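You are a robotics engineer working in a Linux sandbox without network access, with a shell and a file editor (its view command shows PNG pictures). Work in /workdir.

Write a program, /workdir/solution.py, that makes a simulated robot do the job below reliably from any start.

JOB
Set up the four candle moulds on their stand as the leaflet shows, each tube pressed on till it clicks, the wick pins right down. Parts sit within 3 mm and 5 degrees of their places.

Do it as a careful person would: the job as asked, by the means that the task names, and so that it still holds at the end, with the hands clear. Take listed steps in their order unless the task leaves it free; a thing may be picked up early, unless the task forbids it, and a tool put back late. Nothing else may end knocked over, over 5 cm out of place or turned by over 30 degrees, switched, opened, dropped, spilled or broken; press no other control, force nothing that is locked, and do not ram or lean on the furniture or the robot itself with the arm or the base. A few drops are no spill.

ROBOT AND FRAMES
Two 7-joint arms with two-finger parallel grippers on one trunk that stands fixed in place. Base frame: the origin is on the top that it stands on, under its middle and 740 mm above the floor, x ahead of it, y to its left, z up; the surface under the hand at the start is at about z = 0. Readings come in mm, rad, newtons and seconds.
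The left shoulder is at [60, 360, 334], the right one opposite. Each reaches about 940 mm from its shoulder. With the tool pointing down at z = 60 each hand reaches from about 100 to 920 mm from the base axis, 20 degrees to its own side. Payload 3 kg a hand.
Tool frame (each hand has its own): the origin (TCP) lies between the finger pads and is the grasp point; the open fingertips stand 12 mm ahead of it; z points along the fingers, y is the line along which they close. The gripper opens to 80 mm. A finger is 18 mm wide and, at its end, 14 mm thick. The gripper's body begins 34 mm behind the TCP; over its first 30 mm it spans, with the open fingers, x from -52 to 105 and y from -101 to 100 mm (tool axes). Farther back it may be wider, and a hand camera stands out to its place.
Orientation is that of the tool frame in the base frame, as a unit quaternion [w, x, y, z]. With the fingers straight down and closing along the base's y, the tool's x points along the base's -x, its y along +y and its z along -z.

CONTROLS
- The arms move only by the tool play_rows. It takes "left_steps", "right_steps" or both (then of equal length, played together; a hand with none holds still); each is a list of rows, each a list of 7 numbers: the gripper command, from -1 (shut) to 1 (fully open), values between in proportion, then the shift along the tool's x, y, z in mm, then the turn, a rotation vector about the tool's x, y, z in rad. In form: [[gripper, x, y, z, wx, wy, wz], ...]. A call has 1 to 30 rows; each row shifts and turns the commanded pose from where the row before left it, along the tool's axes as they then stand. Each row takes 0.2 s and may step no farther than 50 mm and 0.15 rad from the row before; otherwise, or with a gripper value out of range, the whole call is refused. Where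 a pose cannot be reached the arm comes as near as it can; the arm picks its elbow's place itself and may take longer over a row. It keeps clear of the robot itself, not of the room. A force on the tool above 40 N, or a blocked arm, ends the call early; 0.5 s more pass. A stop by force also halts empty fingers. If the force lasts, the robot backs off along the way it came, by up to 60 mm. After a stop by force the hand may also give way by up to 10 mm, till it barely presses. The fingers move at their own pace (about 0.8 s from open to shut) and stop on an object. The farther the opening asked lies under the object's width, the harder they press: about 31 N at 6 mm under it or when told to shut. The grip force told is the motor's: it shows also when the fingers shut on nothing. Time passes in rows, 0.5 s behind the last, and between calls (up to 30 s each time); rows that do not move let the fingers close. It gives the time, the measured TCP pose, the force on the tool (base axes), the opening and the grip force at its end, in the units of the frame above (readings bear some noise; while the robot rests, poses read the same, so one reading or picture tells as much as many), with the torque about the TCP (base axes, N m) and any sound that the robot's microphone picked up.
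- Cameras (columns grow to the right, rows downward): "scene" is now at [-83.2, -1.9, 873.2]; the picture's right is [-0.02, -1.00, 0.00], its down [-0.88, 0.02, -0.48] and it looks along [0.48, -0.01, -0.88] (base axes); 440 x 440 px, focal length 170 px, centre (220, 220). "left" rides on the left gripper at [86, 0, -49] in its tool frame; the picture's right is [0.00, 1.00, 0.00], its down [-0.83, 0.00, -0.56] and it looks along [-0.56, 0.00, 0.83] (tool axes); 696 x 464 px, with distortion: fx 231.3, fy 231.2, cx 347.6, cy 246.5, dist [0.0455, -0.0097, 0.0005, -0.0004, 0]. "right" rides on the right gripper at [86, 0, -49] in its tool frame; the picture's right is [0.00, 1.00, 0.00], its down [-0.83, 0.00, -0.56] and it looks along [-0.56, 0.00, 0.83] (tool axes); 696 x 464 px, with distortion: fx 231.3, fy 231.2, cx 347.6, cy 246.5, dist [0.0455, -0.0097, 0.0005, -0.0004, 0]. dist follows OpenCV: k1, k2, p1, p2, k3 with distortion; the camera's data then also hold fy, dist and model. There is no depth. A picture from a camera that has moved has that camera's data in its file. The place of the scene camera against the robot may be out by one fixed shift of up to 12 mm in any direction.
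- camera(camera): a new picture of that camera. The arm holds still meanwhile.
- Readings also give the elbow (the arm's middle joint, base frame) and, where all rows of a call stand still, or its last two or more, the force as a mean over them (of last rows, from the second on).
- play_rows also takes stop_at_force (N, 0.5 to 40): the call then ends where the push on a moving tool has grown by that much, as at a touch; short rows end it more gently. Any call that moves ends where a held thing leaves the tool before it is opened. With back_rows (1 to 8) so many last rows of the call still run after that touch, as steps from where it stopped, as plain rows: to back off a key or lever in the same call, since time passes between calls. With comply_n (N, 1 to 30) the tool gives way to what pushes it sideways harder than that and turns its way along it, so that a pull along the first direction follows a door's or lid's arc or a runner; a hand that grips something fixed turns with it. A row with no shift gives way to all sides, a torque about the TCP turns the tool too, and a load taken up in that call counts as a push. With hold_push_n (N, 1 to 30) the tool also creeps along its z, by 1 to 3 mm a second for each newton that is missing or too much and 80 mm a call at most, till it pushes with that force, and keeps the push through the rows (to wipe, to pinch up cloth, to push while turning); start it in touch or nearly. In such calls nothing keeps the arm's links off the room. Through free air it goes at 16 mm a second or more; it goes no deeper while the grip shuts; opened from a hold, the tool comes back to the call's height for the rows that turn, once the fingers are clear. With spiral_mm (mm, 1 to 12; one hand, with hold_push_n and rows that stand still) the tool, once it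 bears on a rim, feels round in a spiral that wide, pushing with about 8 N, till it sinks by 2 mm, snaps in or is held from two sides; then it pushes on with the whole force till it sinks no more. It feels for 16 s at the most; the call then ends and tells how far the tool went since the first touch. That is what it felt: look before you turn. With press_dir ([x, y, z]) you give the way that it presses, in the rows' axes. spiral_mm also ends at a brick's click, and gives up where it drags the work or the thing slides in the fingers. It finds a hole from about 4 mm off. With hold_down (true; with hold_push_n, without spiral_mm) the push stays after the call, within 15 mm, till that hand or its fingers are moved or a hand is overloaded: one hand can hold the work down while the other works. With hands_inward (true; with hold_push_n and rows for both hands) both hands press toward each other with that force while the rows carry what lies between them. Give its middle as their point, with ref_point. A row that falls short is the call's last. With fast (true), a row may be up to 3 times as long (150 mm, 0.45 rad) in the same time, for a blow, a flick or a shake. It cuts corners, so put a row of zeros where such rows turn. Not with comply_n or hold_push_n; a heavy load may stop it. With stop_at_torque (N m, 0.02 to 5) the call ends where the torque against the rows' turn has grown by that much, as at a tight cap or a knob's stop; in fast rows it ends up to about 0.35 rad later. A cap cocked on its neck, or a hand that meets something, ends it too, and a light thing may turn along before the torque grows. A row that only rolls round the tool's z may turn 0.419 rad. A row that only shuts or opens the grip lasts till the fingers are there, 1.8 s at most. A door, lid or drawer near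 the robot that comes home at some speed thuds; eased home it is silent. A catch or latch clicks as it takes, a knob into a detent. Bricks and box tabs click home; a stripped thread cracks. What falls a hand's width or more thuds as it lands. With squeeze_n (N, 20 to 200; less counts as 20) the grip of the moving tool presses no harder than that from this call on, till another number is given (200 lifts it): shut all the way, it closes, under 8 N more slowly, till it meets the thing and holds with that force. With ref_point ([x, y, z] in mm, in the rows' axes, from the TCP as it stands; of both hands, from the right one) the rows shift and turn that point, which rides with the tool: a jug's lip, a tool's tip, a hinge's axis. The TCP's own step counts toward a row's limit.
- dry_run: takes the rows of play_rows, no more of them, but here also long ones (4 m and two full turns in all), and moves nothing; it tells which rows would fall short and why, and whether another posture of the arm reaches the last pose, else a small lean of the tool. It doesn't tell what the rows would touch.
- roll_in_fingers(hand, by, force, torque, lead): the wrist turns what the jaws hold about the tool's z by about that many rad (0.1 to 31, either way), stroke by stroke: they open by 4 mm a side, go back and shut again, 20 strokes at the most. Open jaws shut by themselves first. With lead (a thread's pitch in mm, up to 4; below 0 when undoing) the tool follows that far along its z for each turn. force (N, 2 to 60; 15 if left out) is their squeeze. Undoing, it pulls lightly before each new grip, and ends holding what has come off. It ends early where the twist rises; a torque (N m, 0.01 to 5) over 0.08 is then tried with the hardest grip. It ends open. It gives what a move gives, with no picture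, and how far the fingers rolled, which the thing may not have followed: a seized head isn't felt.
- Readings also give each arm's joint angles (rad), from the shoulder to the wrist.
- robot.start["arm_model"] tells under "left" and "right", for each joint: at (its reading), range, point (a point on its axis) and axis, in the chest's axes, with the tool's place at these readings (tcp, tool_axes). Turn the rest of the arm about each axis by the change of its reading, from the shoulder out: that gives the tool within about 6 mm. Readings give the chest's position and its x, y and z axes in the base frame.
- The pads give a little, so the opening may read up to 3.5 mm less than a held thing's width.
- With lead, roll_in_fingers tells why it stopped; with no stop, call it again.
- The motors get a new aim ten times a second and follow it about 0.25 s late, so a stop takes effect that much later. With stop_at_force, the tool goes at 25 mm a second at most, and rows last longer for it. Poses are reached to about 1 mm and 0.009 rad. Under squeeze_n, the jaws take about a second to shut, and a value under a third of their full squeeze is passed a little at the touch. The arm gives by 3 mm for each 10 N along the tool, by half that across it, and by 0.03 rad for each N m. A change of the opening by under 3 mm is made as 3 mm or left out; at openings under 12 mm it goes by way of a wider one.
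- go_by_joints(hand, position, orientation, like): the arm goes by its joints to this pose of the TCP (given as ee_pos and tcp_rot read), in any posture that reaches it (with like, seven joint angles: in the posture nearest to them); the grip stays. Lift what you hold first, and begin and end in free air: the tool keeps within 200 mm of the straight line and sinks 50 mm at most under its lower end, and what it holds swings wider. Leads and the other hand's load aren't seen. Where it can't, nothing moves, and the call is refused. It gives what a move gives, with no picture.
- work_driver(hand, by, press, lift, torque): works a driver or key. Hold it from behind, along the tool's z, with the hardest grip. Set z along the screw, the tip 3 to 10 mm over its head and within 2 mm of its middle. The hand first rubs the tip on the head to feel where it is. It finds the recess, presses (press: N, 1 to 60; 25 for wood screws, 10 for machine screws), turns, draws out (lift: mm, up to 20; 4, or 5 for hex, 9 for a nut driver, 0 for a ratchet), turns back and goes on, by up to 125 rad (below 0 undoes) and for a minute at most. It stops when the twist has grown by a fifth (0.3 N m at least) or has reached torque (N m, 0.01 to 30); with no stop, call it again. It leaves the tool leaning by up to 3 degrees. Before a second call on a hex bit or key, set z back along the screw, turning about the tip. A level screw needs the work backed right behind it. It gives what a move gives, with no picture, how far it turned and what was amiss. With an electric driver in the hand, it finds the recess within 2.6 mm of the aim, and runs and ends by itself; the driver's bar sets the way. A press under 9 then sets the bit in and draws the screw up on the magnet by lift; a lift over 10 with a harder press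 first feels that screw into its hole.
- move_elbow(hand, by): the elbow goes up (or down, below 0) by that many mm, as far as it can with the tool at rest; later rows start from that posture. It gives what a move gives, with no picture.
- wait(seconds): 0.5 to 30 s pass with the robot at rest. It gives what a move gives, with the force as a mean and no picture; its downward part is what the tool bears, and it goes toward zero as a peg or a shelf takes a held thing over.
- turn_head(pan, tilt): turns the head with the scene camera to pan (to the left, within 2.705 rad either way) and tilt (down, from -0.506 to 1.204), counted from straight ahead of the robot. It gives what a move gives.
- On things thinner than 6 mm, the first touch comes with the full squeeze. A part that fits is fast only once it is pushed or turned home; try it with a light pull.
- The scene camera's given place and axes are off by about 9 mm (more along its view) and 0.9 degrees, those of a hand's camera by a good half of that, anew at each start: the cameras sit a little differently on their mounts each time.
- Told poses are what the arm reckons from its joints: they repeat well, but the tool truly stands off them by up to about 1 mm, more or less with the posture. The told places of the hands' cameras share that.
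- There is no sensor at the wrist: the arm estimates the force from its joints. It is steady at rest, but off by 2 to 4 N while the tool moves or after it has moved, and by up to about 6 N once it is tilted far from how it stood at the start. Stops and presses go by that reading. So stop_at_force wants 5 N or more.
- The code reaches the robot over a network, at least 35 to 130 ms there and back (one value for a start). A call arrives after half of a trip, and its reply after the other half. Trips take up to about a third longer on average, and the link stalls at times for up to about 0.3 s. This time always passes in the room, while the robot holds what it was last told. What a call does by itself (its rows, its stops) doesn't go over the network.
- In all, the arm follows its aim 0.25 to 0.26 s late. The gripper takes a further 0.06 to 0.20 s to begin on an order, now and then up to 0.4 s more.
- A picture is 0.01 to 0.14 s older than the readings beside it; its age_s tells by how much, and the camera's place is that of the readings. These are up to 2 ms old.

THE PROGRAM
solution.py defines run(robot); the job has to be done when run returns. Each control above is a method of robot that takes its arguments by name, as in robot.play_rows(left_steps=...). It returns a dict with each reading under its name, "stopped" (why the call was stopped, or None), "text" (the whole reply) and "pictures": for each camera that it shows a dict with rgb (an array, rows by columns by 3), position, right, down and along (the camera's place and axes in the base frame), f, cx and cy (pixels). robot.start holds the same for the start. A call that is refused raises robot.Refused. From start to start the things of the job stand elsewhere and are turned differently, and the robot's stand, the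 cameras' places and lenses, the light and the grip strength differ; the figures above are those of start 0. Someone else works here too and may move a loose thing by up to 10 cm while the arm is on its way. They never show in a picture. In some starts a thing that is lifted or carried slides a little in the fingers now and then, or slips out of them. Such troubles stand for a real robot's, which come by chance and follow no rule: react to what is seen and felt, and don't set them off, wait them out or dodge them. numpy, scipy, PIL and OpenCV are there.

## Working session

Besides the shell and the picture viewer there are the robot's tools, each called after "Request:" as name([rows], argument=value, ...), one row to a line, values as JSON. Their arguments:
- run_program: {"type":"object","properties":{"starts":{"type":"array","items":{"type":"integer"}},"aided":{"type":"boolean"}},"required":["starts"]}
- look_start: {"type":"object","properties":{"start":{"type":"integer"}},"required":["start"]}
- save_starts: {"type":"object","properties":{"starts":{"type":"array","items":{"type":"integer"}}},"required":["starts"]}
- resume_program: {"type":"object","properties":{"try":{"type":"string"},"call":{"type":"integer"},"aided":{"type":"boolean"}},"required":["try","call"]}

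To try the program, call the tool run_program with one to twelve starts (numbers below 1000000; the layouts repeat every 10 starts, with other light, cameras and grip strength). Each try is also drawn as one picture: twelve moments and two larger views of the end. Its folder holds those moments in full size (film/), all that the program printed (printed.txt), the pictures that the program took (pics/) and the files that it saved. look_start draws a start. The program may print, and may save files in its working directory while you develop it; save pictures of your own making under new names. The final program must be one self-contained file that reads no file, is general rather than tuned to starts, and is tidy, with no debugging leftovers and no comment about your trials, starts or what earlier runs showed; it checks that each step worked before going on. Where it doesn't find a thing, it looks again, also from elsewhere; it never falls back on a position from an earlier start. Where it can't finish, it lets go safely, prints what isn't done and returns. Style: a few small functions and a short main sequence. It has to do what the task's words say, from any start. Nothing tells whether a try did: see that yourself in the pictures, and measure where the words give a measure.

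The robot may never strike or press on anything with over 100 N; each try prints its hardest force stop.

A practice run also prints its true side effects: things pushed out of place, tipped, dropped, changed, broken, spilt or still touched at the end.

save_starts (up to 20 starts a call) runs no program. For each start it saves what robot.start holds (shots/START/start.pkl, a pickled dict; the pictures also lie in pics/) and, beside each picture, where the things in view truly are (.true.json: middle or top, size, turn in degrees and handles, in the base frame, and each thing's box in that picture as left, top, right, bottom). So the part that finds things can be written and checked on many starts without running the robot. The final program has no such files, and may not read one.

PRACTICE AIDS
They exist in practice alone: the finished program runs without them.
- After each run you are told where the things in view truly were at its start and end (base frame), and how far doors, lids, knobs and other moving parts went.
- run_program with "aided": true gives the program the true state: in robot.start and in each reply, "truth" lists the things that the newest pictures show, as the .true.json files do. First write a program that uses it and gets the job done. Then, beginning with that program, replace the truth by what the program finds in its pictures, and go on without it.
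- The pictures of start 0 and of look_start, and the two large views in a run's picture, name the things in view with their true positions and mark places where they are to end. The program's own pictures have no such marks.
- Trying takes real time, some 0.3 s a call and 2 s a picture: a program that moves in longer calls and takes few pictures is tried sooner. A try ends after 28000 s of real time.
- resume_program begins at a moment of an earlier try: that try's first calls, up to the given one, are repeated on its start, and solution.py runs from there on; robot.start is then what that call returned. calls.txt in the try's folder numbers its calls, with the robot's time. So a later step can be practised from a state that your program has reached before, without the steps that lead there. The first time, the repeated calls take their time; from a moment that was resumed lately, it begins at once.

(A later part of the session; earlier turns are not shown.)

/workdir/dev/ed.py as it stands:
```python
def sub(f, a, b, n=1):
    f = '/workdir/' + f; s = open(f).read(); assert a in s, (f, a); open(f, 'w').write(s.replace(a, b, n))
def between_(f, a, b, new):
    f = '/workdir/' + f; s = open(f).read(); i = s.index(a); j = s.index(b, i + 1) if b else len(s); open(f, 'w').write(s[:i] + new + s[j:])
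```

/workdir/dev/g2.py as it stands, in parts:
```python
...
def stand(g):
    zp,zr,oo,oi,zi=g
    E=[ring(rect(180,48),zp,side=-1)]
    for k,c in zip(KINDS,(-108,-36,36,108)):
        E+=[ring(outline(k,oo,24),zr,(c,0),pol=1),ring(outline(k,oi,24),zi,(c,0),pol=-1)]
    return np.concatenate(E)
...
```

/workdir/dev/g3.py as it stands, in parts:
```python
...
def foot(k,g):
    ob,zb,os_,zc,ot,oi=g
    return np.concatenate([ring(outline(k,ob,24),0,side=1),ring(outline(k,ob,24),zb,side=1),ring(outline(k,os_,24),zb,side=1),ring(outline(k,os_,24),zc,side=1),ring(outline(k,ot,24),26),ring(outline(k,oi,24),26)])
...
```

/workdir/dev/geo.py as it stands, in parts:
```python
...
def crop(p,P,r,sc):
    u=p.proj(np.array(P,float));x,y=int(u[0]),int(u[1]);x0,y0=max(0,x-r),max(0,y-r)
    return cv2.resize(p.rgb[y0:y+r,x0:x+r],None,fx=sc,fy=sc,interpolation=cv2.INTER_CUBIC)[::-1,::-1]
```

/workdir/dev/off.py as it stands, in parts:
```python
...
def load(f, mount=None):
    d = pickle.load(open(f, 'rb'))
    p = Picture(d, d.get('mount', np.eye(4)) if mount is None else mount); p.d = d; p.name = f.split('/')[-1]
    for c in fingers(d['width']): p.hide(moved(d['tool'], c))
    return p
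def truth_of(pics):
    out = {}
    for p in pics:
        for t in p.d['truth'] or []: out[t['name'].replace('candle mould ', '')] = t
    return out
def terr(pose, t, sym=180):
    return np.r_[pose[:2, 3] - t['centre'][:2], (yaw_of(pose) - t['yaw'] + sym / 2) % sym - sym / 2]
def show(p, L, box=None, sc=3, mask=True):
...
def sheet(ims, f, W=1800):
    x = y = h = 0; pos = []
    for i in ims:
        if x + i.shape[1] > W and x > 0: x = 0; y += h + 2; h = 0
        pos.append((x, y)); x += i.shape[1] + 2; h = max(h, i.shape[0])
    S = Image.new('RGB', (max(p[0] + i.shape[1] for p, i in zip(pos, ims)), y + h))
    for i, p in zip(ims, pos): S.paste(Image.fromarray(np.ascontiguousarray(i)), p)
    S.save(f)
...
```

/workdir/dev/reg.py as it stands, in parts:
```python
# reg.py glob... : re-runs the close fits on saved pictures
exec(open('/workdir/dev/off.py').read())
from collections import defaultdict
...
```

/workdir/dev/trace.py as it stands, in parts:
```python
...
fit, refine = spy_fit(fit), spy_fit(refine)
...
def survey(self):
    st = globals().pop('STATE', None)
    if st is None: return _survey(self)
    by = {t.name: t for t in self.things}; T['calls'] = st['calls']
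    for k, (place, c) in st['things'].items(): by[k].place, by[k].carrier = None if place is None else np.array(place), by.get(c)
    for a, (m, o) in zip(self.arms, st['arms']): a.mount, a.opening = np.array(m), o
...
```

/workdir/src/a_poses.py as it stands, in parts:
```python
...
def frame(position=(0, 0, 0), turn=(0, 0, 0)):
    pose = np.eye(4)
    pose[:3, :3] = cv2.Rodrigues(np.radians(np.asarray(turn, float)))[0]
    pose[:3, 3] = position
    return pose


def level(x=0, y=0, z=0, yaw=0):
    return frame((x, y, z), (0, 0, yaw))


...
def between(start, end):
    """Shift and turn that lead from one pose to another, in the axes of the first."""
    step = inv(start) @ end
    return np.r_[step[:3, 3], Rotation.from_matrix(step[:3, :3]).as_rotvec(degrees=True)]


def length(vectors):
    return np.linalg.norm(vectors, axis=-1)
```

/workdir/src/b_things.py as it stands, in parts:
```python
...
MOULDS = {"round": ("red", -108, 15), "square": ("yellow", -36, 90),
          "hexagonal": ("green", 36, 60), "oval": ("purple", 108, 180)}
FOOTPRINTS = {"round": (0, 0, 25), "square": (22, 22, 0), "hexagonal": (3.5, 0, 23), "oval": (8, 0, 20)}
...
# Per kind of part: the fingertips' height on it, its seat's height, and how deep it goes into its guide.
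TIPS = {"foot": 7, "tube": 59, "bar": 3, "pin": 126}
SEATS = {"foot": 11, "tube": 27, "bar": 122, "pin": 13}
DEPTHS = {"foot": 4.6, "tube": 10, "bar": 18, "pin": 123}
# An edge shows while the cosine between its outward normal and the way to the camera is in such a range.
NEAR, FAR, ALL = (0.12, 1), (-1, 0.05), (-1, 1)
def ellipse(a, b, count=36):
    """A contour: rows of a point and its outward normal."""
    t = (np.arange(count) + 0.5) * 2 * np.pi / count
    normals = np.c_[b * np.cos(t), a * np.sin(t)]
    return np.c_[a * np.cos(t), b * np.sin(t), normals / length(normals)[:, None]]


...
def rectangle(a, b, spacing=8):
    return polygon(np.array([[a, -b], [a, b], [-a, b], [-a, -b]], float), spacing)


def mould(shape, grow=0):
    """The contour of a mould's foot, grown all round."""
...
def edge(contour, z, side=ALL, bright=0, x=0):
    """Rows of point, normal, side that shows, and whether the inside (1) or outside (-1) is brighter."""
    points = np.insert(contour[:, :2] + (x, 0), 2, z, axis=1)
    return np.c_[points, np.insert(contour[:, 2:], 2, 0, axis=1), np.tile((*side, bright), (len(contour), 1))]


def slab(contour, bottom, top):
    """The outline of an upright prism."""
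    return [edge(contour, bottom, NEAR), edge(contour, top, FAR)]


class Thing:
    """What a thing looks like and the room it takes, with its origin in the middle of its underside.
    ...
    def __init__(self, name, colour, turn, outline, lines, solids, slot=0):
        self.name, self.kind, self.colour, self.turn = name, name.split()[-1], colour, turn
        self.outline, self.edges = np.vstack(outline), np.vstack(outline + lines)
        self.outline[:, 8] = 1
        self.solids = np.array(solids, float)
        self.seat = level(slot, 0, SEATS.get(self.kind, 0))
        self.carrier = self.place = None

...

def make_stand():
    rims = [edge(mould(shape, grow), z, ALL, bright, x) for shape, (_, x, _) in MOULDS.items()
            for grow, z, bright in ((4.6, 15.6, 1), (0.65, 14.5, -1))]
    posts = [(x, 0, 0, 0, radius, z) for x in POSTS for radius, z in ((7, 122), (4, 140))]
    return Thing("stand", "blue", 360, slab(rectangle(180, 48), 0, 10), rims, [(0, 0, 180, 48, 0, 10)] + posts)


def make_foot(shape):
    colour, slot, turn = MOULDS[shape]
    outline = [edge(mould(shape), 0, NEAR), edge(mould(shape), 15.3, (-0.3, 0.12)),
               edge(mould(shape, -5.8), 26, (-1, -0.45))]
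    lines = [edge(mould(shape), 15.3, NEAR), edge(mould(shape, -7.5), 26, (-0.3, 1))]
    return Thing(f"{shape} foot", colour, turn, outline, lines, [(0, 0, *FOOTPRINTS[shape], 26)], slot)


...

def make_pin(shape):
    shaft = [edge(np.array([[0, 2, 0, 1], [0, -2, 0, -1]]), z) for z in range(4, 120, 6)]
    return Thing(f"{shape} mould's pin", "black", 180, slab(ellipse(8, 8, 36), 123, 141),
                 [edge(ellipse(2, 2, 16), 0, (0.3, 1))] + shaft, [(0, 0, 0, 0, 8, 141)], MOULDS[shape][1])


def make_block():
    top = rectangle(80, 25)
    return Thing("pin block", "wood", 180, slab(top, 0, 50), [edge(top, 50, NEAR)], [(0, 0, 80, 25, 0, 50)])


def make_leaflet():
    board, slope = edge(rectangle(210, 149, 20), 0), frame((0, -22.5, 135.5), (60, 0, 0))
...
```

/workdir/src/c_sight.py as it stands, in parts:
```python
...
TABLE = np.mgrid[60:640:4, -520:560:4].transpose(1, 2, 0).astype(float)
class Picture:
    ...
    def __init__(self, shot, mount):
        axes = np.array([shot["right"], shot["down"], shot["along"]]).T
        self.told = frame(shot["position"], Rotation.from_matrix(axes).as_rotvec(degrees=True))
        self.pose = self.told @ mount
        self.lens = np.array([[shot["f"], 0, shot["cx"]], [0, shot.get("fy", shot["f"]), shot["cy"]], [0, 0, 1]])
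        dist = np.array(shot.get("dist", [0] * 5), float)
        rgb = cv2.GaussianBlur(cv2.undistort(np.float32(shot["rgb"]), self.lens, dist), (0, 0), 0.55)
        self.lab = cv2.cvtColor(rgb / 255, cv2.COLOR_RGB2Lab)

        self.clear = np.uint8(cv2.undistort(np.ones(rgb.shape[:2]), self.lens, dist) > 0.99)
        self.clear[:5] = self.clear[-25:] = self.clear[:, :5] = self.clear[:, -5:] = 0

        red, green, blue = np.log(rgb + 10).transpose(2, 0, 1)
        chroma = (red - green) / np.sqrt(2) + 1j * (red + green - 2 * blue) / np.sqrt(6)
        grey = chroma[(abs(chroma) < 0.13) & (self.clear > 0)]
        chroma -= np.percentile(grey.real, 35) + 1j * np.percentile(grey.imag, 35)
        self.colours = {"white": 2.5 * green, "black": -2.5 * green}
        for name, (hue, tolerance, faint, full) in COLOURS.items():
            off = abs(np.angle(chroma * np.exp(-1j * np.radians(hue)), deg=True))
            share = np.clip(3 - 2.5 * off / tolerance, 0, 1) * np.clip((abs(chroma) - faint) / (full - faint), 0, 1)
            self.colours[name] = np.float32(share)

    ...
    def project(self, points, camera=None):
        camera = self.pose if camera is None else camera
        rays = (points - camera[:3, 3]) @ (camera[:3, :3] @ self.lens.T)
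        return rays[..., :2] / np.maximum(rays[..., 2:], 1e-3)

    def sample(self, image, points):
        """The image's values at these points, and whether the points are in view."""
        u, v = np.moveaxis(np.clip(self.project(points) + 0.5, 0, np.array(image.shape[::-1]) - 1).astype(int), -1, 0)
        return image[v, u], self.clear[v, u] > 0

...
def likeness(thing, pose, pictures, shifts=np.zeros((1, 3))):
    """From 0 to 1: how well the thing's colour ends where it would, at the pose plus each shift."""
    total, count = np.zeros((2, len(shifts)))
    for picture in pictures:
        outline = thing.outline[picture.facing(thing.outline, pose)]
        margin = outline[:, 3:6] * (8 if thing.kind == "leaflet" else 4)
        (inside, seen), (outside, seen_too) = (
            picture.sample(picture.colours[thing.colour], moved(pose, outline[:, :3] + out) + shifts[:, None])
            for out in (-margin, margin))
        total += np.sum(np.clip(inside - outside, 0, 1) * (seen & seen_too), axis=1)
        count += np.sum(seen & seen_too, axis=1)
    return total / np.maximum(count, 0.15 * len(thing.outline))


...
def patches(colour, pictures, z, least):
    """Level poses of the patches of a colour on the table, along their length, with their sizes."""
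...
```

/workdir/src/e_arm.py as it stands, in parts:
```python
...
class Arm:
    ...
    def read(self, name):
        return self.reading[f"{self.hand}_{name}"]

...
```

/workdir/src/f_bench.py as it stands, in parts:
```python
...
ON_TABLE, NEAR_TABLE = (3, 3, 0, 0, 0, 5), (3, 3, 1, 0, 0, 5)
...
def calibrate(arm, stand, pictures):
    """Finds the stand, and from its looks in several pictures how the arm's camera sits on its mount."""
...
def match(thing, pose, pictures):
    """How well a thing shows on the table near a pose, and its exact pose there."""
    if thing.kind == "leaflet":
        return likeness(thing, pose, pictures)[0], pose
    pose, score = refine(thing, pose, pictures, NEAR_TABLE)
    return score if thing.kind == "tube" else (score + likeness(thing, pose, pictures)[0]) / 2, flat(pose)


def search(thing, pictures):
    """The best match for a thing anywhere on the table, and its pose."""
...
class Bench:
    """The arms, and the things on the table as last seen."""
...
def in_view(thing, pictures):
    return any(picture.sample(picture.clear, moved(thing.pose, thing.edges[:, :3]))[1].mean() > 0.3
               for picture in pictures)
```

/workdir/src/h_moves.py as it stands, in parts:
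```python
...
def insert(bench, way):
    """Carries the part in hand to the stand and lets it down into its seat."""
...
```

View /workdir/v/m.png

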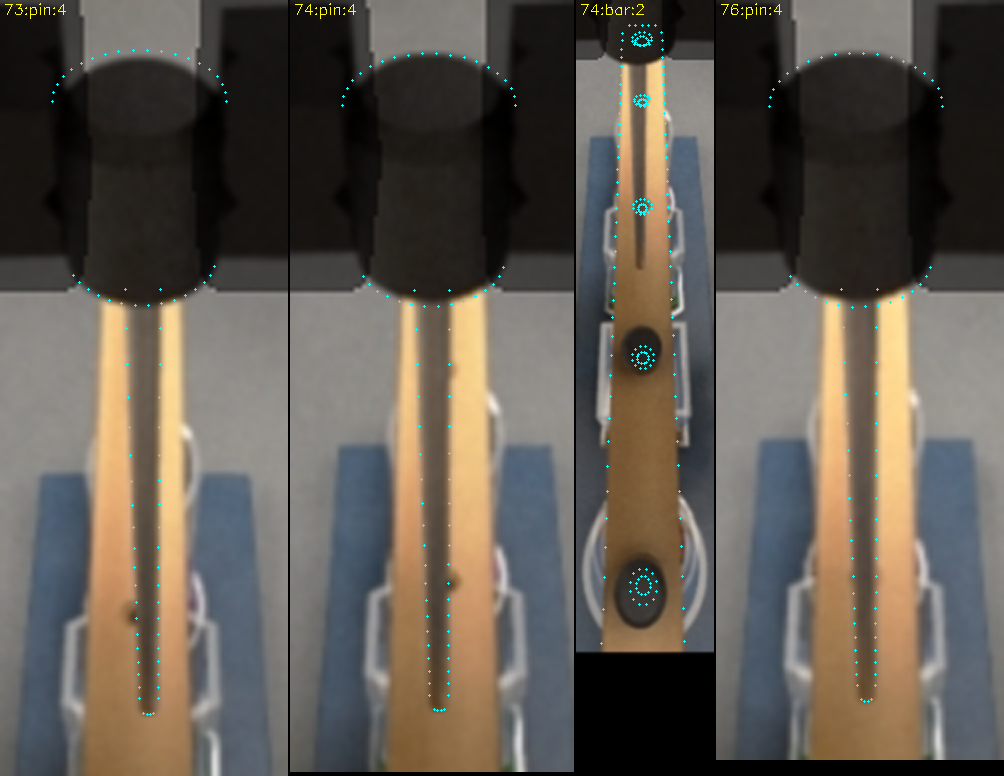

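```bash
cd /workdir; cat > dev/t7.py <<'E'
exec(open('/workdir/dev/off.py').read())
run, name = sys.argv[1:3]
pics = [load(f) for f in sorted(glob.glob(f'runs/{run}/p*survey.pkl'))[:10]]
for p in pics: p.pose = p.told @ pickle.load(open(sorted(glob.glob(f'runs/{run}/p*_{p.d["cam"]}_take.pkl'))[0], 'rb'))['mount']
class Rb: start = {}
th = {t.name: t for t in Bench(Rb).things}[name]; tr = truth_of(pics)[name]; print(tr['centre'], tr['yaw'])
for pose, a, b in patches(th.colour, pics, 6, 0.08)[:10]: print(pose[:2, 3], a, b)
P = level(*tr['centre'][:2], 0, tr['yaw']); print('at truth', likeness(th, P, pics), match(th, P, pics)[0], 'search', search(th, pics))
ims = [show(p, [(th.edges[::6], P)], sc=4) for p in pics if in_view(type('T', (), dict(pose=P, edges=th.edges)), [p])]
ims += [np.repeat(np.uint8(255 * pics[6].colours[th.colour])[::-1, ::-1, None], 3, 2), show(pics[6], [], box=(0,0,696,464), sc=1)]
sheet(ims, 'v/m.png', 1400)
E
python dev/t7.py 020_start106 'square tube'
```

```text
[419.0, -338.0, 40.0] -119.0
[220.21 285.52] 80.22039031982422 76.50647735595703
[424.25 343.92] 182.20001220703125 50.30062484741211
[ 410.6 -323.8] 70.83500671386719 46.80170440673828
[ 555.86 -105.49] 74.02368927001953 54.72841262817383
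[127.51 -17.94] 76.4053955078125 13.395750999450684
[ 604. -502.] 24.0 12.0
[120. -98.] 36.0 8.0
[ 575. -317.] 11.31370735168457 8.485280990600586
[552.  42.] 4.0 0.0
at truth [0.65] 0.43178973717146435 search (np.float64(0.4305381727158949), array([[   0.49,   -0.87,    0.  ,  415.84],
       [   0.87,    0.49,    0.  , -334.91],
       [   0.  ,    0.  ,    1.  ,    0.  ],
       [   0.  ,    0.  ,    0.  ,    1.  ]]))
```

View /workdir/v/m.png

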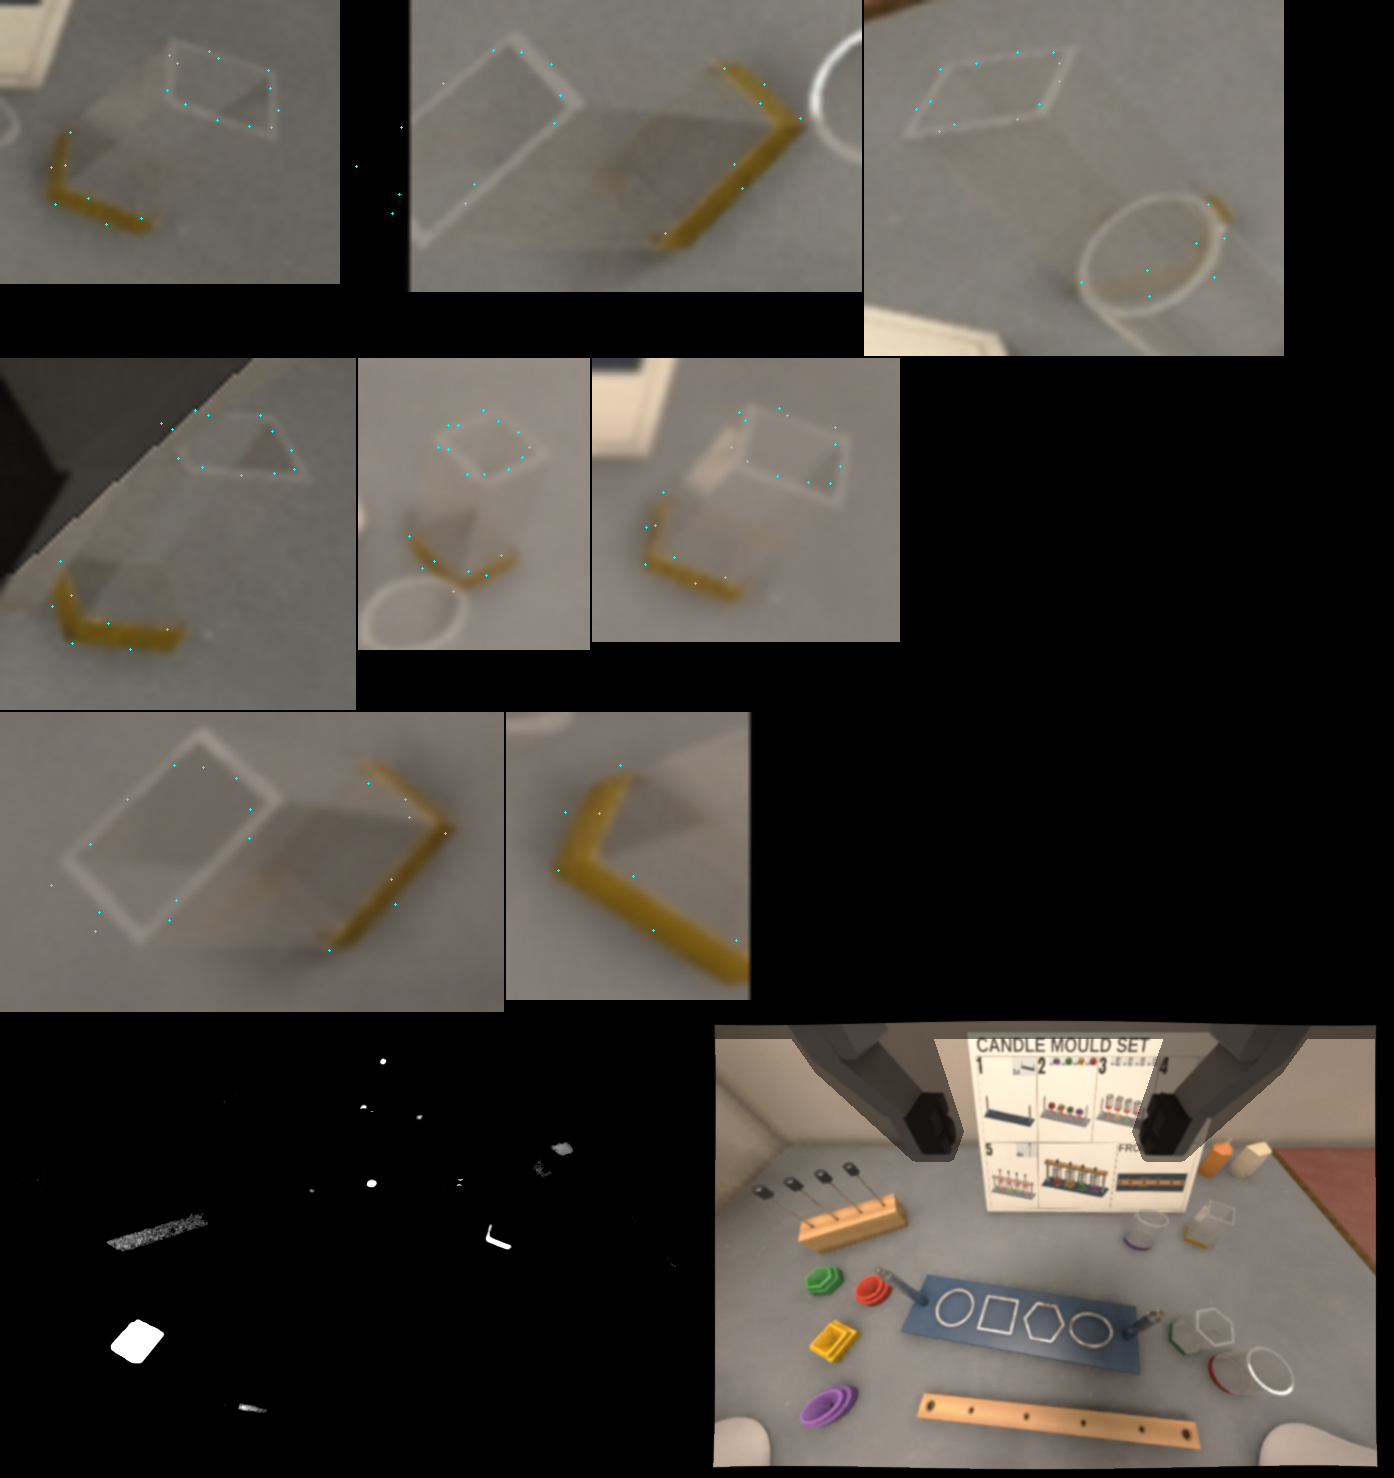

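```bash
cd /workdir; cat > dev/t8.py <<'E'
exec(open('/workdir/dev/off.py').read())
class Rb: start = {}
for d in sorted(sum((glob.glob(f'runs/{g}') for g in sys.argv[1:]), [])):
    pics = [load(f, np.eye(4)) for f in sorted(glob.glob(f'{d}/p*survey.pkl'))[:10]]
    b = Bench(Rb); t0 = time.time(); T = truth_of(pics)
    for arm, own in zip(b.arms, (pics[:5], pics[5:])): calibrate(arm, b.stand, own)
    out = []
    for t in b.things[1:12]:
        s, P = search(t, pics); tr = T.get(t.name)
        e = terr(P, tr, t.turn) if P is not None and tr else [99] * 3
        out.append(f'{s:.2f}/{length(e[:2]):.0f}')
    print(d[5:], *out, '| ag', *[f'{fit(b.stand.edges, b.stand.pose, o, ON_TABLE, (2,))[1]:.2f}' for o in (pics[:5], pics[5:])], f'{time.time() - t0:.0f}s', flush=True)
E
(python dev/t8.py '017*' > v/a.txt &  python dev/t8.py '020*' > v/b.txt; wait); cat v/a.txt v/b.txt
```

```text
017_start0 0.93/3 0.88/1 0.79/0 0.82/1 0.82/1 0.86/1 0.80/0 0.78/1 0.90/1 0.92/1 0.91/1 | ag 0.89 0.91 18s
017_start2 0.97/4 0.87/1 0.80/1 0.73/1 0.75/0 0.82/1 0.82/0 0.71/2 0.65/2 0.75/1 0.70/1 | ag 0.92 0.91 16s
017_start3 0.98/1 0.81/2 0.75/1 0.74/1 0.74/2 0.69/3 0.75/3 0.61/3 0.50/4 0.59/3 0.58/3 | ag 0.91 0.87 16s
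017_start5 0.97/2 0.89/0 0.83/1 0.73/1 0.79/1 0.85/1 0.85/1 0.88/1 0.84/1 0.91/1 0.91/1 | ag 0.90 0.94 16s
017_start6 0.96/6 0.94/2 0.81/0 0.86/1 0.94/1 0.93/2 0.95/1 0.65/0 0.73/0 0.82/1 0.84/1 | ag 0.90 0.85 17s
017_start7 0.96/2 0.86/2 0.80/2 0.78/1 0.82/1 0.81/2 0.79/2 0.66/1 0.73/0 0.74/1 0.77/1 | ag 0.89 0.90 14s
017_start8 0.97/3 0.84/2 0.81/1 0.73/1 0.85/2 0.79/1 0.82/1 0.77/1 0.87/1 0.90/1 0.91/1 | ag 0.89 0.92 16s
017_start9 0.94/1 0.88/2 0.80/0 0.84/1 0.84/2 0.82/1 0.82/1 0.71/1 0.79/1 0.80/1 0.69/1 | ag 0.92 0.91 14s
020_start100 0.97/7 0.94/2 0.85/1 0.92/1 0.89/2 0.93/2 0.87/2 0.82/1 0.89/2 0.93/1 0.90/1 | ag 0.92 0.87 17s
020_start101 0.97/1 0.77/1 0.79/1 0.61/1 0.71/1 0.73/2 0.72/1 0.66/1 0.54/3 0.71/1 0.70/1 | ag 0.92 0.92 17s
020_start102 0.97/1 0.86/1 0.79/1 0.76/1 0.81/1 0.89/2 0.92/1 0.75/1 0.75/0 0.78/1 0.79/0 | ag 0.86 0.89 17s
020_start103 0.97/4 0.85/2 0.80/1 0.79/0 0.74/2 0.81/3 0.81/2 0.84/1 0.74/1 0.87/1 0.81/1 | ag 0.90 0.91 16s
020_start104 0.95/4 0.92/1 0.85/1 0.86/1 0.95/1 0.91/1 0.92/1 0.79/1 0.88/1 0.92/1 0.80/1 | ag 0.90 0.89 17s
020_start105 0.97/0 0.87/1 0.73/1 0.70/0 0.72/0 0.81/1 0.83/1 0.57/1 0.62/2 0.60/2 0.61/1 | ag 0.87 0.93 16s
020_start106 0.94/3 0.84/1 0.72/2 0.78/1 0.83/1 0.86/0 0.80/1 0.49/2 0.43/4 0.50/2 0.53/1 | ag 0.87 0.87 16s
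020_start107 0.97/4 0.78/1 0.78/1 0.75/1 0.77/1 0.82/1 0.79/0 0.80/0 0.80/1 0.84/1 0.85/1 | ag 0.81 0.86 13s
020_start108 0.97/2 0.87/1 0.82/1 0.80/0 0.87/1 0.81/1 0.81/1 0.74/2 0.76/1 0.82/1 0.83/1 | ag 0.90 0.90 14s
020_start109 0.95/1 0.90/1 0.81/0 0.86/1 0.86/0 0.85/1 0.84/1 0.74/1 0.76/1 0.84/0 0.68/1 | ag 0.92 0.87 15s
```

```bash
cd /workdir; cat > dev/t9.py <<'E'
exec(open('/workdir/dev/off.py').read())
class Rb: start = {}
for d in sorted(sum((glob.glob(f'runs/{g}') for g in sys.argv[1:]), [])):
    pics = [load(f, np.eye(4)) for f in sorted(glob.glob(f'{d}/p*survey.pkl'))[:10]]
    b = Bench(Rb); T = truth_of(pics)
    for arm, own in zip(b.arms, (pics[:5], pics[5:])): calibrate(arm, b.stand, own)
    print(d[5:], between(np.eye(4), b.arms[0].mount), between(np.eye(4), b.arms[1].mount), terr(b.stand.pose, T['stand']))
    P = {t.name: level(*T[t.name]['centre'][:2], 0, T[t.name]['yaw']) for t in b.tubes + b.feet}
    sc = lambda pp: ' '.join(f'{match(t, P[t.name], pp)[0]:.2f}' for t in b.tubes)
    print('  all', sc(pics), '| L', sc(pics[:5]), '| R', sc(pics[5:]))
    print('  as tube at foot', ' '.join(f'{match(t, P[f.name], pics)[0]:.2f}' for t, f in zip(b.tubes, b.feet)), 'like', ' '.join(f'{likeness(t, P[t.name], pics)[0]:.2f}/{likeness(t, P[f.name], pics)[0]:.2f}' for t, f in zip(b.tubes, b.feet)))
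    for p in pics:
        fit(b.stand.edges, b.stand.pose, [p], (0,) * 6, (2, 2), mount_slack=(1, 1, 1, .3, .3, .3))
    print('  each', sc(pics))
E
python dev/t9.py 020_start106 017_start3 020_start105 020_start101
```

```text
017_start3 [-1.43 -2.95  1.96  0.2   0.22  0.37] [-0.41 -0.61 -3.26 -0.13  0.16 -1.09] [0.44 0.73 0.19]
  all 0.61 0.50 0.60 0.57 | L 0.73 0.58 0.83 0.70 | R 0.95 0.87 0.93 0.94
  as tube at foot 0.19 0.19 0.18 0.14 like 0.75/0.49 0.30/0.46 0.58/0.41 0.54/0.48
  each 0.86 0.70 0.87 0.82
020_start101 [ 4.14 -0.51 10.44 -0.03  0.1  -0.06] [-0.78  3.51 -2.21 -0.31 -0.29  0.06] [ 0.26 -0.75  0.27]
  all 0.62 0.54 0.72 0.70 | L 0.64 0.73 0.89 0.81 | R 0.85 0.84 0.95 0.91
  as tube at foot 0.21 0.21 0.22 0.19 like 0.78/0.43 0.62/0.47 0.67/0.48 0.67/0.49
  each 0.69 0.72 0.89 0.82
020_start105 [-0.62  6.33 -1.27 -0.42  0.23 -0.16] [ 0.52 -0.    1.92  0.39  0.4   0.57] [-1.04  1.13 -0.14]
  all 0.59 0.62 0.60 0.61 | L 0.74 0.81 0.80 0.84 | R 0.90 0.85 0.87 0.89
  as tube at foot 0.24 0.23 0.28 0.30 like 0.68/0.43 0.61/0.45 0.61/0.46 0.61/0.50
  each 0.75 0.81 0.86 0.88
020_start106 [ 2.16  6.37  0.08 -0.42  0.37 -0.25] [ 0.83 -0.3   0.17 -0.37 -0.13  0.1 ] [-1.05  1.14 -0.01]
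  all 0.47 0.43 0.51 0.52 | L 0.73 0.76 0.82 0.86 | R 0.63 0.63 0.83 0.68
  as tube at foot 0.27 0.26 0.24 0.24 like 0.36/0.46 0.65/0.48 0.63/0.50 0.73/0.48
  each 0.66 0.73 0.86 0.75
```

```bash
cd /workdir; grep -v DRY runs/020_start100/log.txt | sed -n '/LOSS/,/fit35/p' | grep -e fit -e MOVED -e carry_out | cut -c1-170; python - <<'E'
exec(open('/workdir/dev/off.py').read())
ims=[]
for n in (20,21,25,28,30,32,33,34):
    p=load(glob.glob(f'runs/020_start100/p{n:03d}_*')[0]); t=truth_of([p]).get('square foot')
    if t:
        c=np.array(t['centre']); uv=p.project(c[None])[0]; r=int(45*231/length(c-p.pose[:3,3]))
        box=np.clip([uv[0]-r,uv[1]-r,uv[0]+r,uv[1]+r],0,[696,464,696,464]).astype(int)
        if box[2]-box[0]>5 and box[3]-box[1]>5: ims.append(show(p,[],box=box,sc=150/r))
sheet(ims,'v/m.png',1300)
E
```

```text
 169.7 #120  RAISED in carry_out NotDone('a part slipped out of the right hand')
 251.8 #182    MOVED square tube [ 351.4 -324.2    0. ]@105.8 -> [ 365.7 -336.1    0. ]@68.6
 251.8 #184  carry_out  <square foot right cost 60 lean -0 shift 0 askew -15 [286.5 271.   19. ]@84.7 -> [320. 280.  19.]@120.0 ASIDE>
 268.4 #192   fit29 match square foot [ 1.  -0.7  0.2  0.   0.   0.4] agree 0.32 [286.9 272.1   0.2]@100.2 ([287.0, 269.0, 13.0], 100.0, 180, 0.0)
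 271.3 #194   MOVED pin block [531.1 314.7   0. ]@58.4 -> [200.1 241.9   0. ]@85.5
 271.3 #194   MOVED square foot [286.9 272.1   0. ]@100.2 -> [341.7 267.7   0. ]@99.0
 271.3 #194   fit30 match square foot [-0.   0.   1.2  0.   0.   0. ] agree 0.46 [341.7 267.7   1.2]@99.0 ([338.0, 262.0, 13.0], 99.0, 180, 0.0)
 271.3 #196  carry_out  <square foot right cost 24 lean -0 shift 0 askew -0 [341.7 267.7  19. ]@99.0 -> [320.   69.6  30. ]@92.4>
 275.7 #200   MOVED pin block [200.1 241.9   0. ]@85.5 -> [532.7 315.1   0. ]@58.5
 275.7 #200   fit31 match square foot [-1.9  3.3  0.1  0.   0.   0.3] agree 0.51 [338.7 265.4   0.1]@99.3 ([338.0, 262.0, 13.0], 99.0, 180, 0.0)
 275.7 #202  carry_out  <square foot right cost 20 lean -0 shift 0 askew -0 [338.7 265.4  19. ]@99.3 -> [320.   69.6  30. ]@92.4>
 279.0 #206   fit32 match square foot [ 0.1  0.   0.2  0.   0.  -0.3] agree 0.51 [338.7 265.4   0.2]@99.1 ([338.0, 262.0, 13.0], 99.0, 180, 0.0)
 281.0 #208   fit33 match square foot [ 2.  -1.   0.8  0.   0.   0.1] agree 0.29 [339.3 267.6   0.8]@99.2 ([338.0, 262.0, 13.0], 99.0, 180, 0.0)
 291.1 #215   fit34 weigh [ 1.5  0.  -0.   0.   1.1  0.2] [320.5  71.6 154.9]@92.7 ([321.0, 65.0], 155.0, 93.0, 180)
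 291.1 #215   fit34 locate_stand stand [-0.7  0.6 -0.5 -0.  -0.   0. ] agree 0.87 [322.1  34.4  -0.5]@-87.6 ([322.0, 34.0, 70.0], -88.0, 0, 0.0)
 293.4 #217   fit35 weigh [-1.3  0.  -0.3  0.1 -0.1 -0.2] [319.8  68.9  26.8]@92.4 ([320.0, 62.0], 27.0, 92.0, 179)Traceback (most recent call last):
  File "<stdin>", line 4, in <module>
  File "<string>", line 9, in load
  File "<string>", line 393, in fingers
TypeError: 'numpy.ndarray' object is not callable
```

View /workdir/v/m.png

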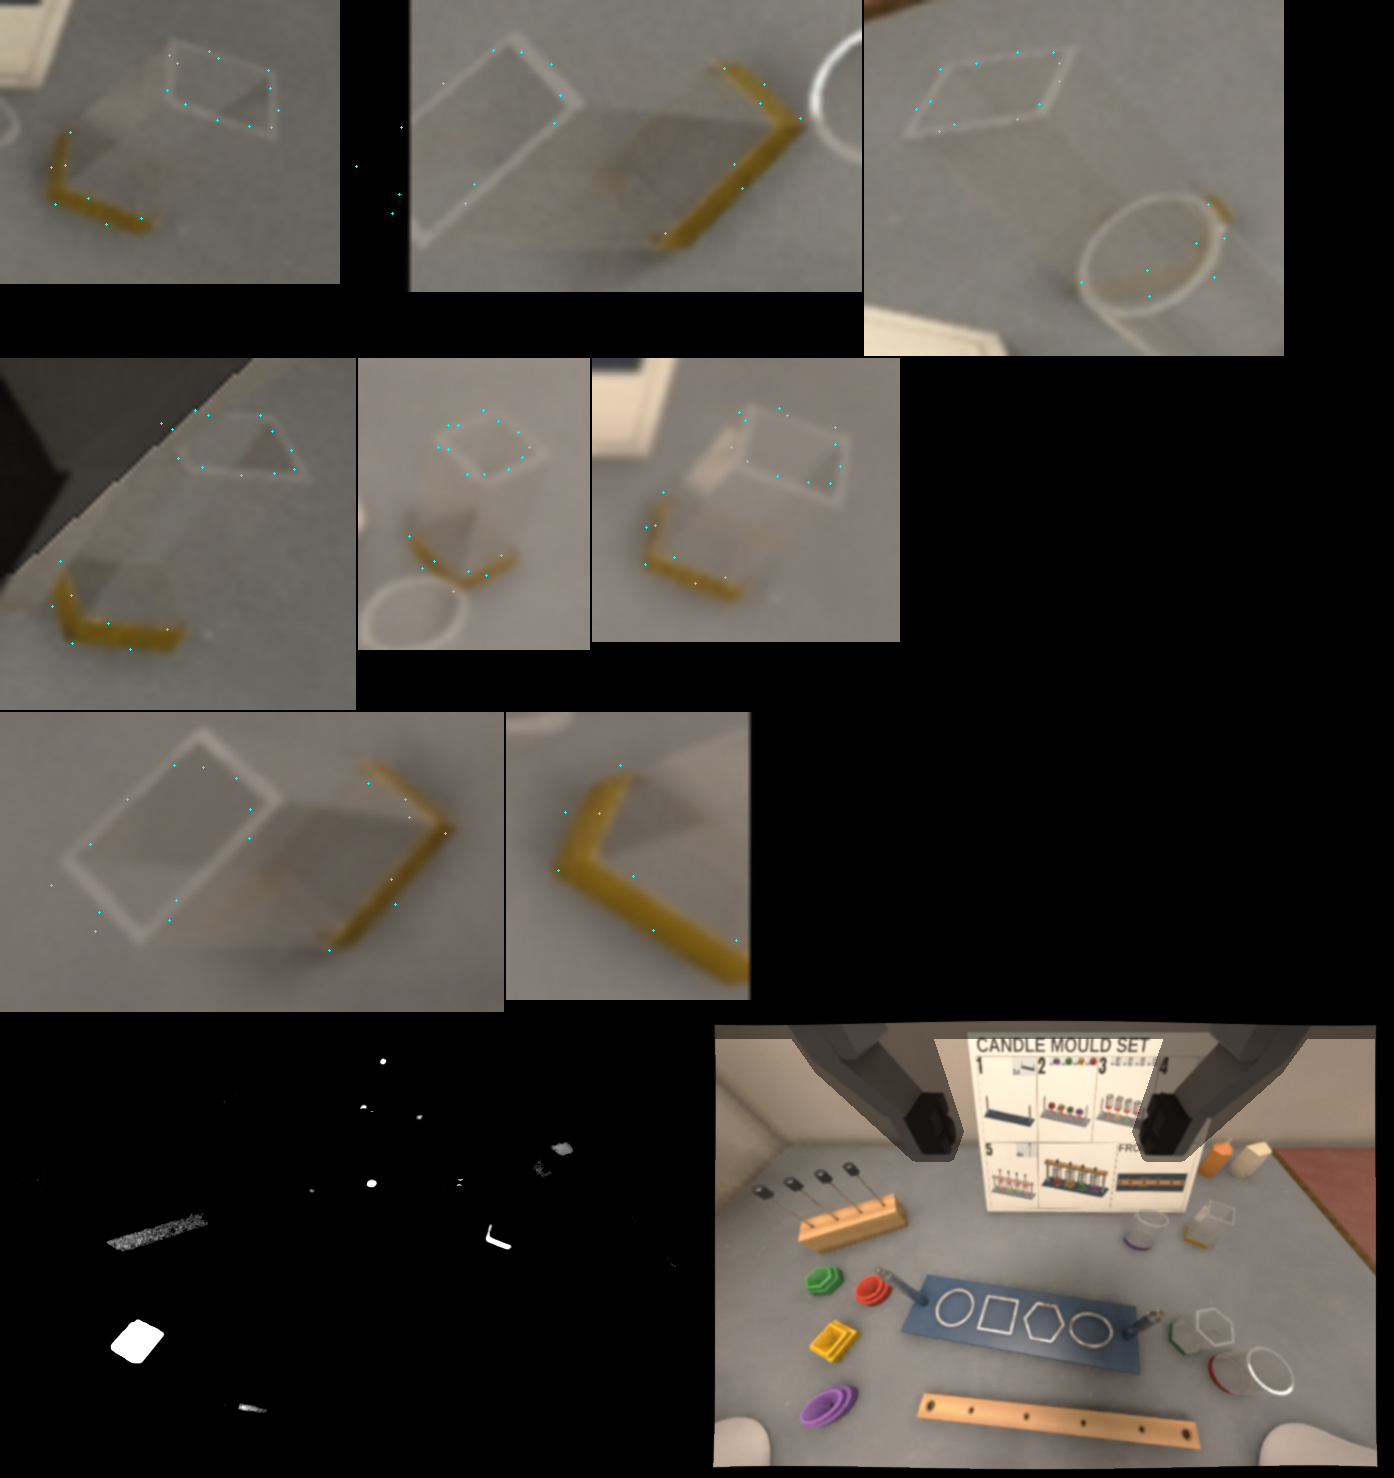

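```bash
cd /workdir; cat > dev/crop.py <<'E'
# crop.py run name radius n...
exec(open('/workdir/dev/off.py').read())
ims=[]
for n in sys.argv[4:]:
    p=load(glob.glob(f'runs/{sys.argv[1]}/p{int(n):03d}_*')[0])
    for t in p.d['truth']:
      if t['name']==sys.argv[2]:
        c=np.array(t['centre']); uv=p.project(c[None])[0]; r=int(float(sys.argv[3])*231/length(c-p.pose[:3,3]))
        bx=np.clip([uv[0]-r,uv[1]-r,uv[0]+r,uv[1]+r],0,[696,464,696,464]).astype(int)
        if bx[2]-bx[0]>5 and bx[3]-bx[1]>5: ims.append(show(p,[],box=bx,sc=110/r))
sheet(ims,'v/m.png',1200)
E
python dev/crop.py 020_start100 'square foot' 50 20 22 28 30 32 33 34 35; grep -h MOVED runs/020*/log.txt runs/017*/log.txt | cut -c14-130
```

```text
 MOVED square tube [ 365.8 -336.5    0. ]@68.6 -> [ 351.4 -324.2    0. ]@105.8
  MOVED square tube [ 351.4 -324.2    0. ]@105.8 -> [ 365.7 -336.1    0. ]@68.6
 MOVED pin block [531.1 314.7   0. ]@58.4 -> [200.1 241.9   0. ]@85.5
 MOVED square foot [286.9 272.1   0. ]@100.2 -> [341.7 267.7   0. ]@99.0
 MOVED pin block [200.1 241.9   0. ]@85.5 -> [532.7 315.1   0. ]@58.5
 MOVED square tube [ 452.  -276.6    0. ]@-98.0 -> [ 494.2 -300.9    0. ]@87.6
 MOVED square foot [283.2 328.7   0. ]@120.7 -> [335.2 303.    0. ]@106.9
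 MOVED round foot [363.7 296.4   0. ]@94.1 -> [389.5 251.    0. ]@-179.9
 MOVED round foot [389.5 251.    0. ]@-179.9 -> [405.6 218.6   0. ]@90.0
```

View /workdir/v/m.png

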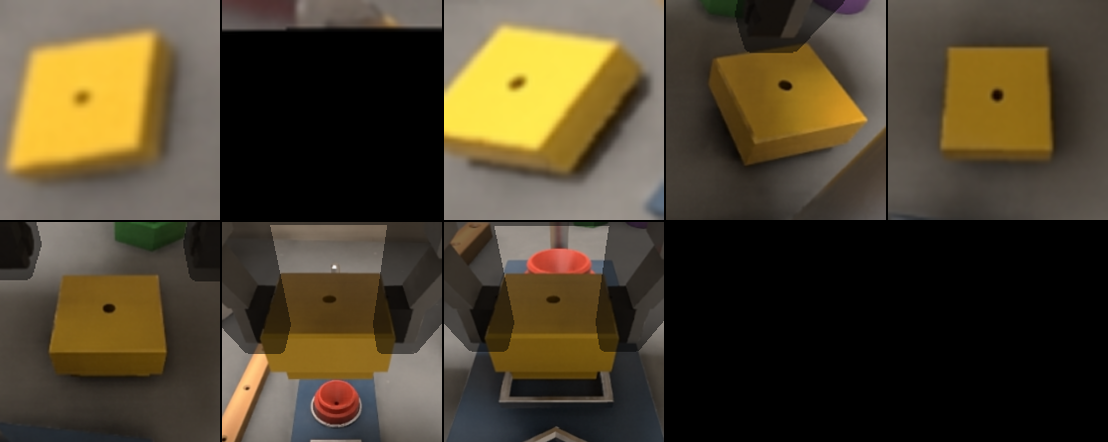

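```bash
cd /workdir; cp -r src src_old1; python - <<'E'
exec(open('dev/ed.py').read())
# ---- things
sub('src/b_things.py','"bar": 3, "pin": 126}','"bar": 3, "pin": 126, "shaft": 3}')
sub('src/b_things.py','"bar": 18, "pin": 123}','"bar": 18, "pin": 123, "shaft": 0}')
sub('src/b_things.py','self.carrier = self.place = None','self.carrier = self.place = self.fallen = None')
sub('src/b_things.py','''def make_stand():''','''class Fallen(Thing):
    """The looks of a part that has fallen over, with the part's pose in it and the yaw of a second hand's grasp."""

    def __init__(self, part, lie, cross, name, *looks):
        super().__init__(name, part.colour, *looks)
        self.part, self.lie, self.cross = part, lie, cross


def make_stand():''')
sub('src/b_things.py','''    return Thing(f"{shape} foot", colour, turn, outline, lines, [(0, 0, *FOOTPRINTS[shape], 26)], slot)
''','''    foot = Thing(f"{shape} foot", colour, turn, outline, lines, [(0, 0, *FOOTPRINTS[shape], 26)], slot)
    foot.fallen = Fallen(foot, frame((0, 0, 26), (0, 180, 0)), 60 if turn == 60 else 90, f"overturned {foot.name}", turn,
                         slab(mould(shape), 10.7, 26), [edge(mould(shape), 26, NEAR), edge(ellipse(2.3, 2.3, 8), 26)],
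                         foot.solids)
    return foot
''')
between_('src/b_things.py','def make_pin','def make_block','''def make_pin(shape):
    sides = np.array([[0, 2, 0, 1], [0, -2, 0, -1]])
    shaft = [edge(ellipse(2, 2, 16), 0, (0.3, 1))] + [edge(sides, z) for z in range(4, 120, 6)]
    pin = Thing(f"{shape} mould's pin", "black", 180, slab(ellipse(8, 8), 123, 141), shaft,
                [(0, 0, 0, 0, 8, 141)], MOULDS[shape][1])
    lying = [edge(rectangle(9, 8, 3), 8)] + [edge(sides, 8 + x / 21, x=x) for x in range(-128, -12, 6)]
    pin.fallen = Fallen(pin, frame((-132, 0, 2), (0, 87.4, 0)), 180, "fallen pin's shaft", 360, lying, [],
                        [(-62, 0, 70, 8, 0, 16)])
    return pin


''')
# ---- sight
sub('src/c_sight.py','''        grey = chroma[(abs(chroma) < 0.13) & (self.clear > 0)]
        chroma -= np.percentile(grey.real, 35) + 1j * np.percentile(grey.imag, 35)
        self.colours = {"white": 2.5 * green, "black": -2.5 * green}
''','''        grey = (abs(chroma) < 0.13) & (self.clear > 0)
        chroma -= np.percentile(chroma[grey].real, 35) + 1j * np.percentile(chroma[grey].imag, 35)
        self.colours = {"white": 2.5 * green, "black": 2.5 * (np.median(green[grey]) - green)}
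''')
sub('src/c_sight.py','''(8 if thing.kind == "leaflet" else 4)''','''{"leaflet": 8, "shaft": 2}.get(thing.kind, 4)''')
E
cat > dev/t10.py <<'E'
exec(open('/workdir/dev/off.py').read())
class Rb: start = {}
b = Bench(Rb)
pics = [load(f) for f in sorted(glob.glob('runs/019_start8/p*job.pkl'))]
points = np.insert(TABLE, 2, 8, axis=2)
values, seen = np.array([p.sample(p.colours['black'], points) for p in pics]).swapaxes(0, 1)
share = cv2.GaussianBlur(np.sum(values * seen, axis=0) / np.maximum(seen.sum(axis=0), 1), (0, 0), 1.5)
med = np.nan_to_num(np.nanmedian(np.where(seen > 0, values, np.nan), axis=0))
sheet([np.repeat(np.uint8(np.clip(cv2.resize(s, None, fx=3, fy=3)[::-1, ::-1, None] * 100, 0, 255)), 3, 2) for s in (share, med)], 'v/m.png', 900)
for least in (0.8, 1.2): print([(pose[:2, 3], round(a), round(c)) for pose, a, c in patches('black', pics, 8, least)[:12]])
E
python dev/t10.py 2>&1 | tail -4
```

```text
[(array([305.2, -81.6]), 120, 79), (array([300., 150.]), 52, 40), (array([306.,  58.]), 45, 34), (array([302., 208.]), 40, 28), (array([64., -4.]), 40, 8), (array([440., 508.]), 32, 16), (array([370., 410.]), 20, 12), (array([ 95., 441.]), 8, 6), (array([358., 332.]), 8, 4), (array([ 60., 534.]), 12, 0)]
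[(array([ 290., -114.]), 44, 28), (array([300., 146.]), 24, 12), (array([299., 217.]), 14, 11), (array([62., -4.]), 24, 4), (array([302.,  56.]), 8, 8), (array([370., 410.]), 4, 4), (array([439.6, 503.2]), 9, 4), (array([302., -24.]), 4, 0)]
```

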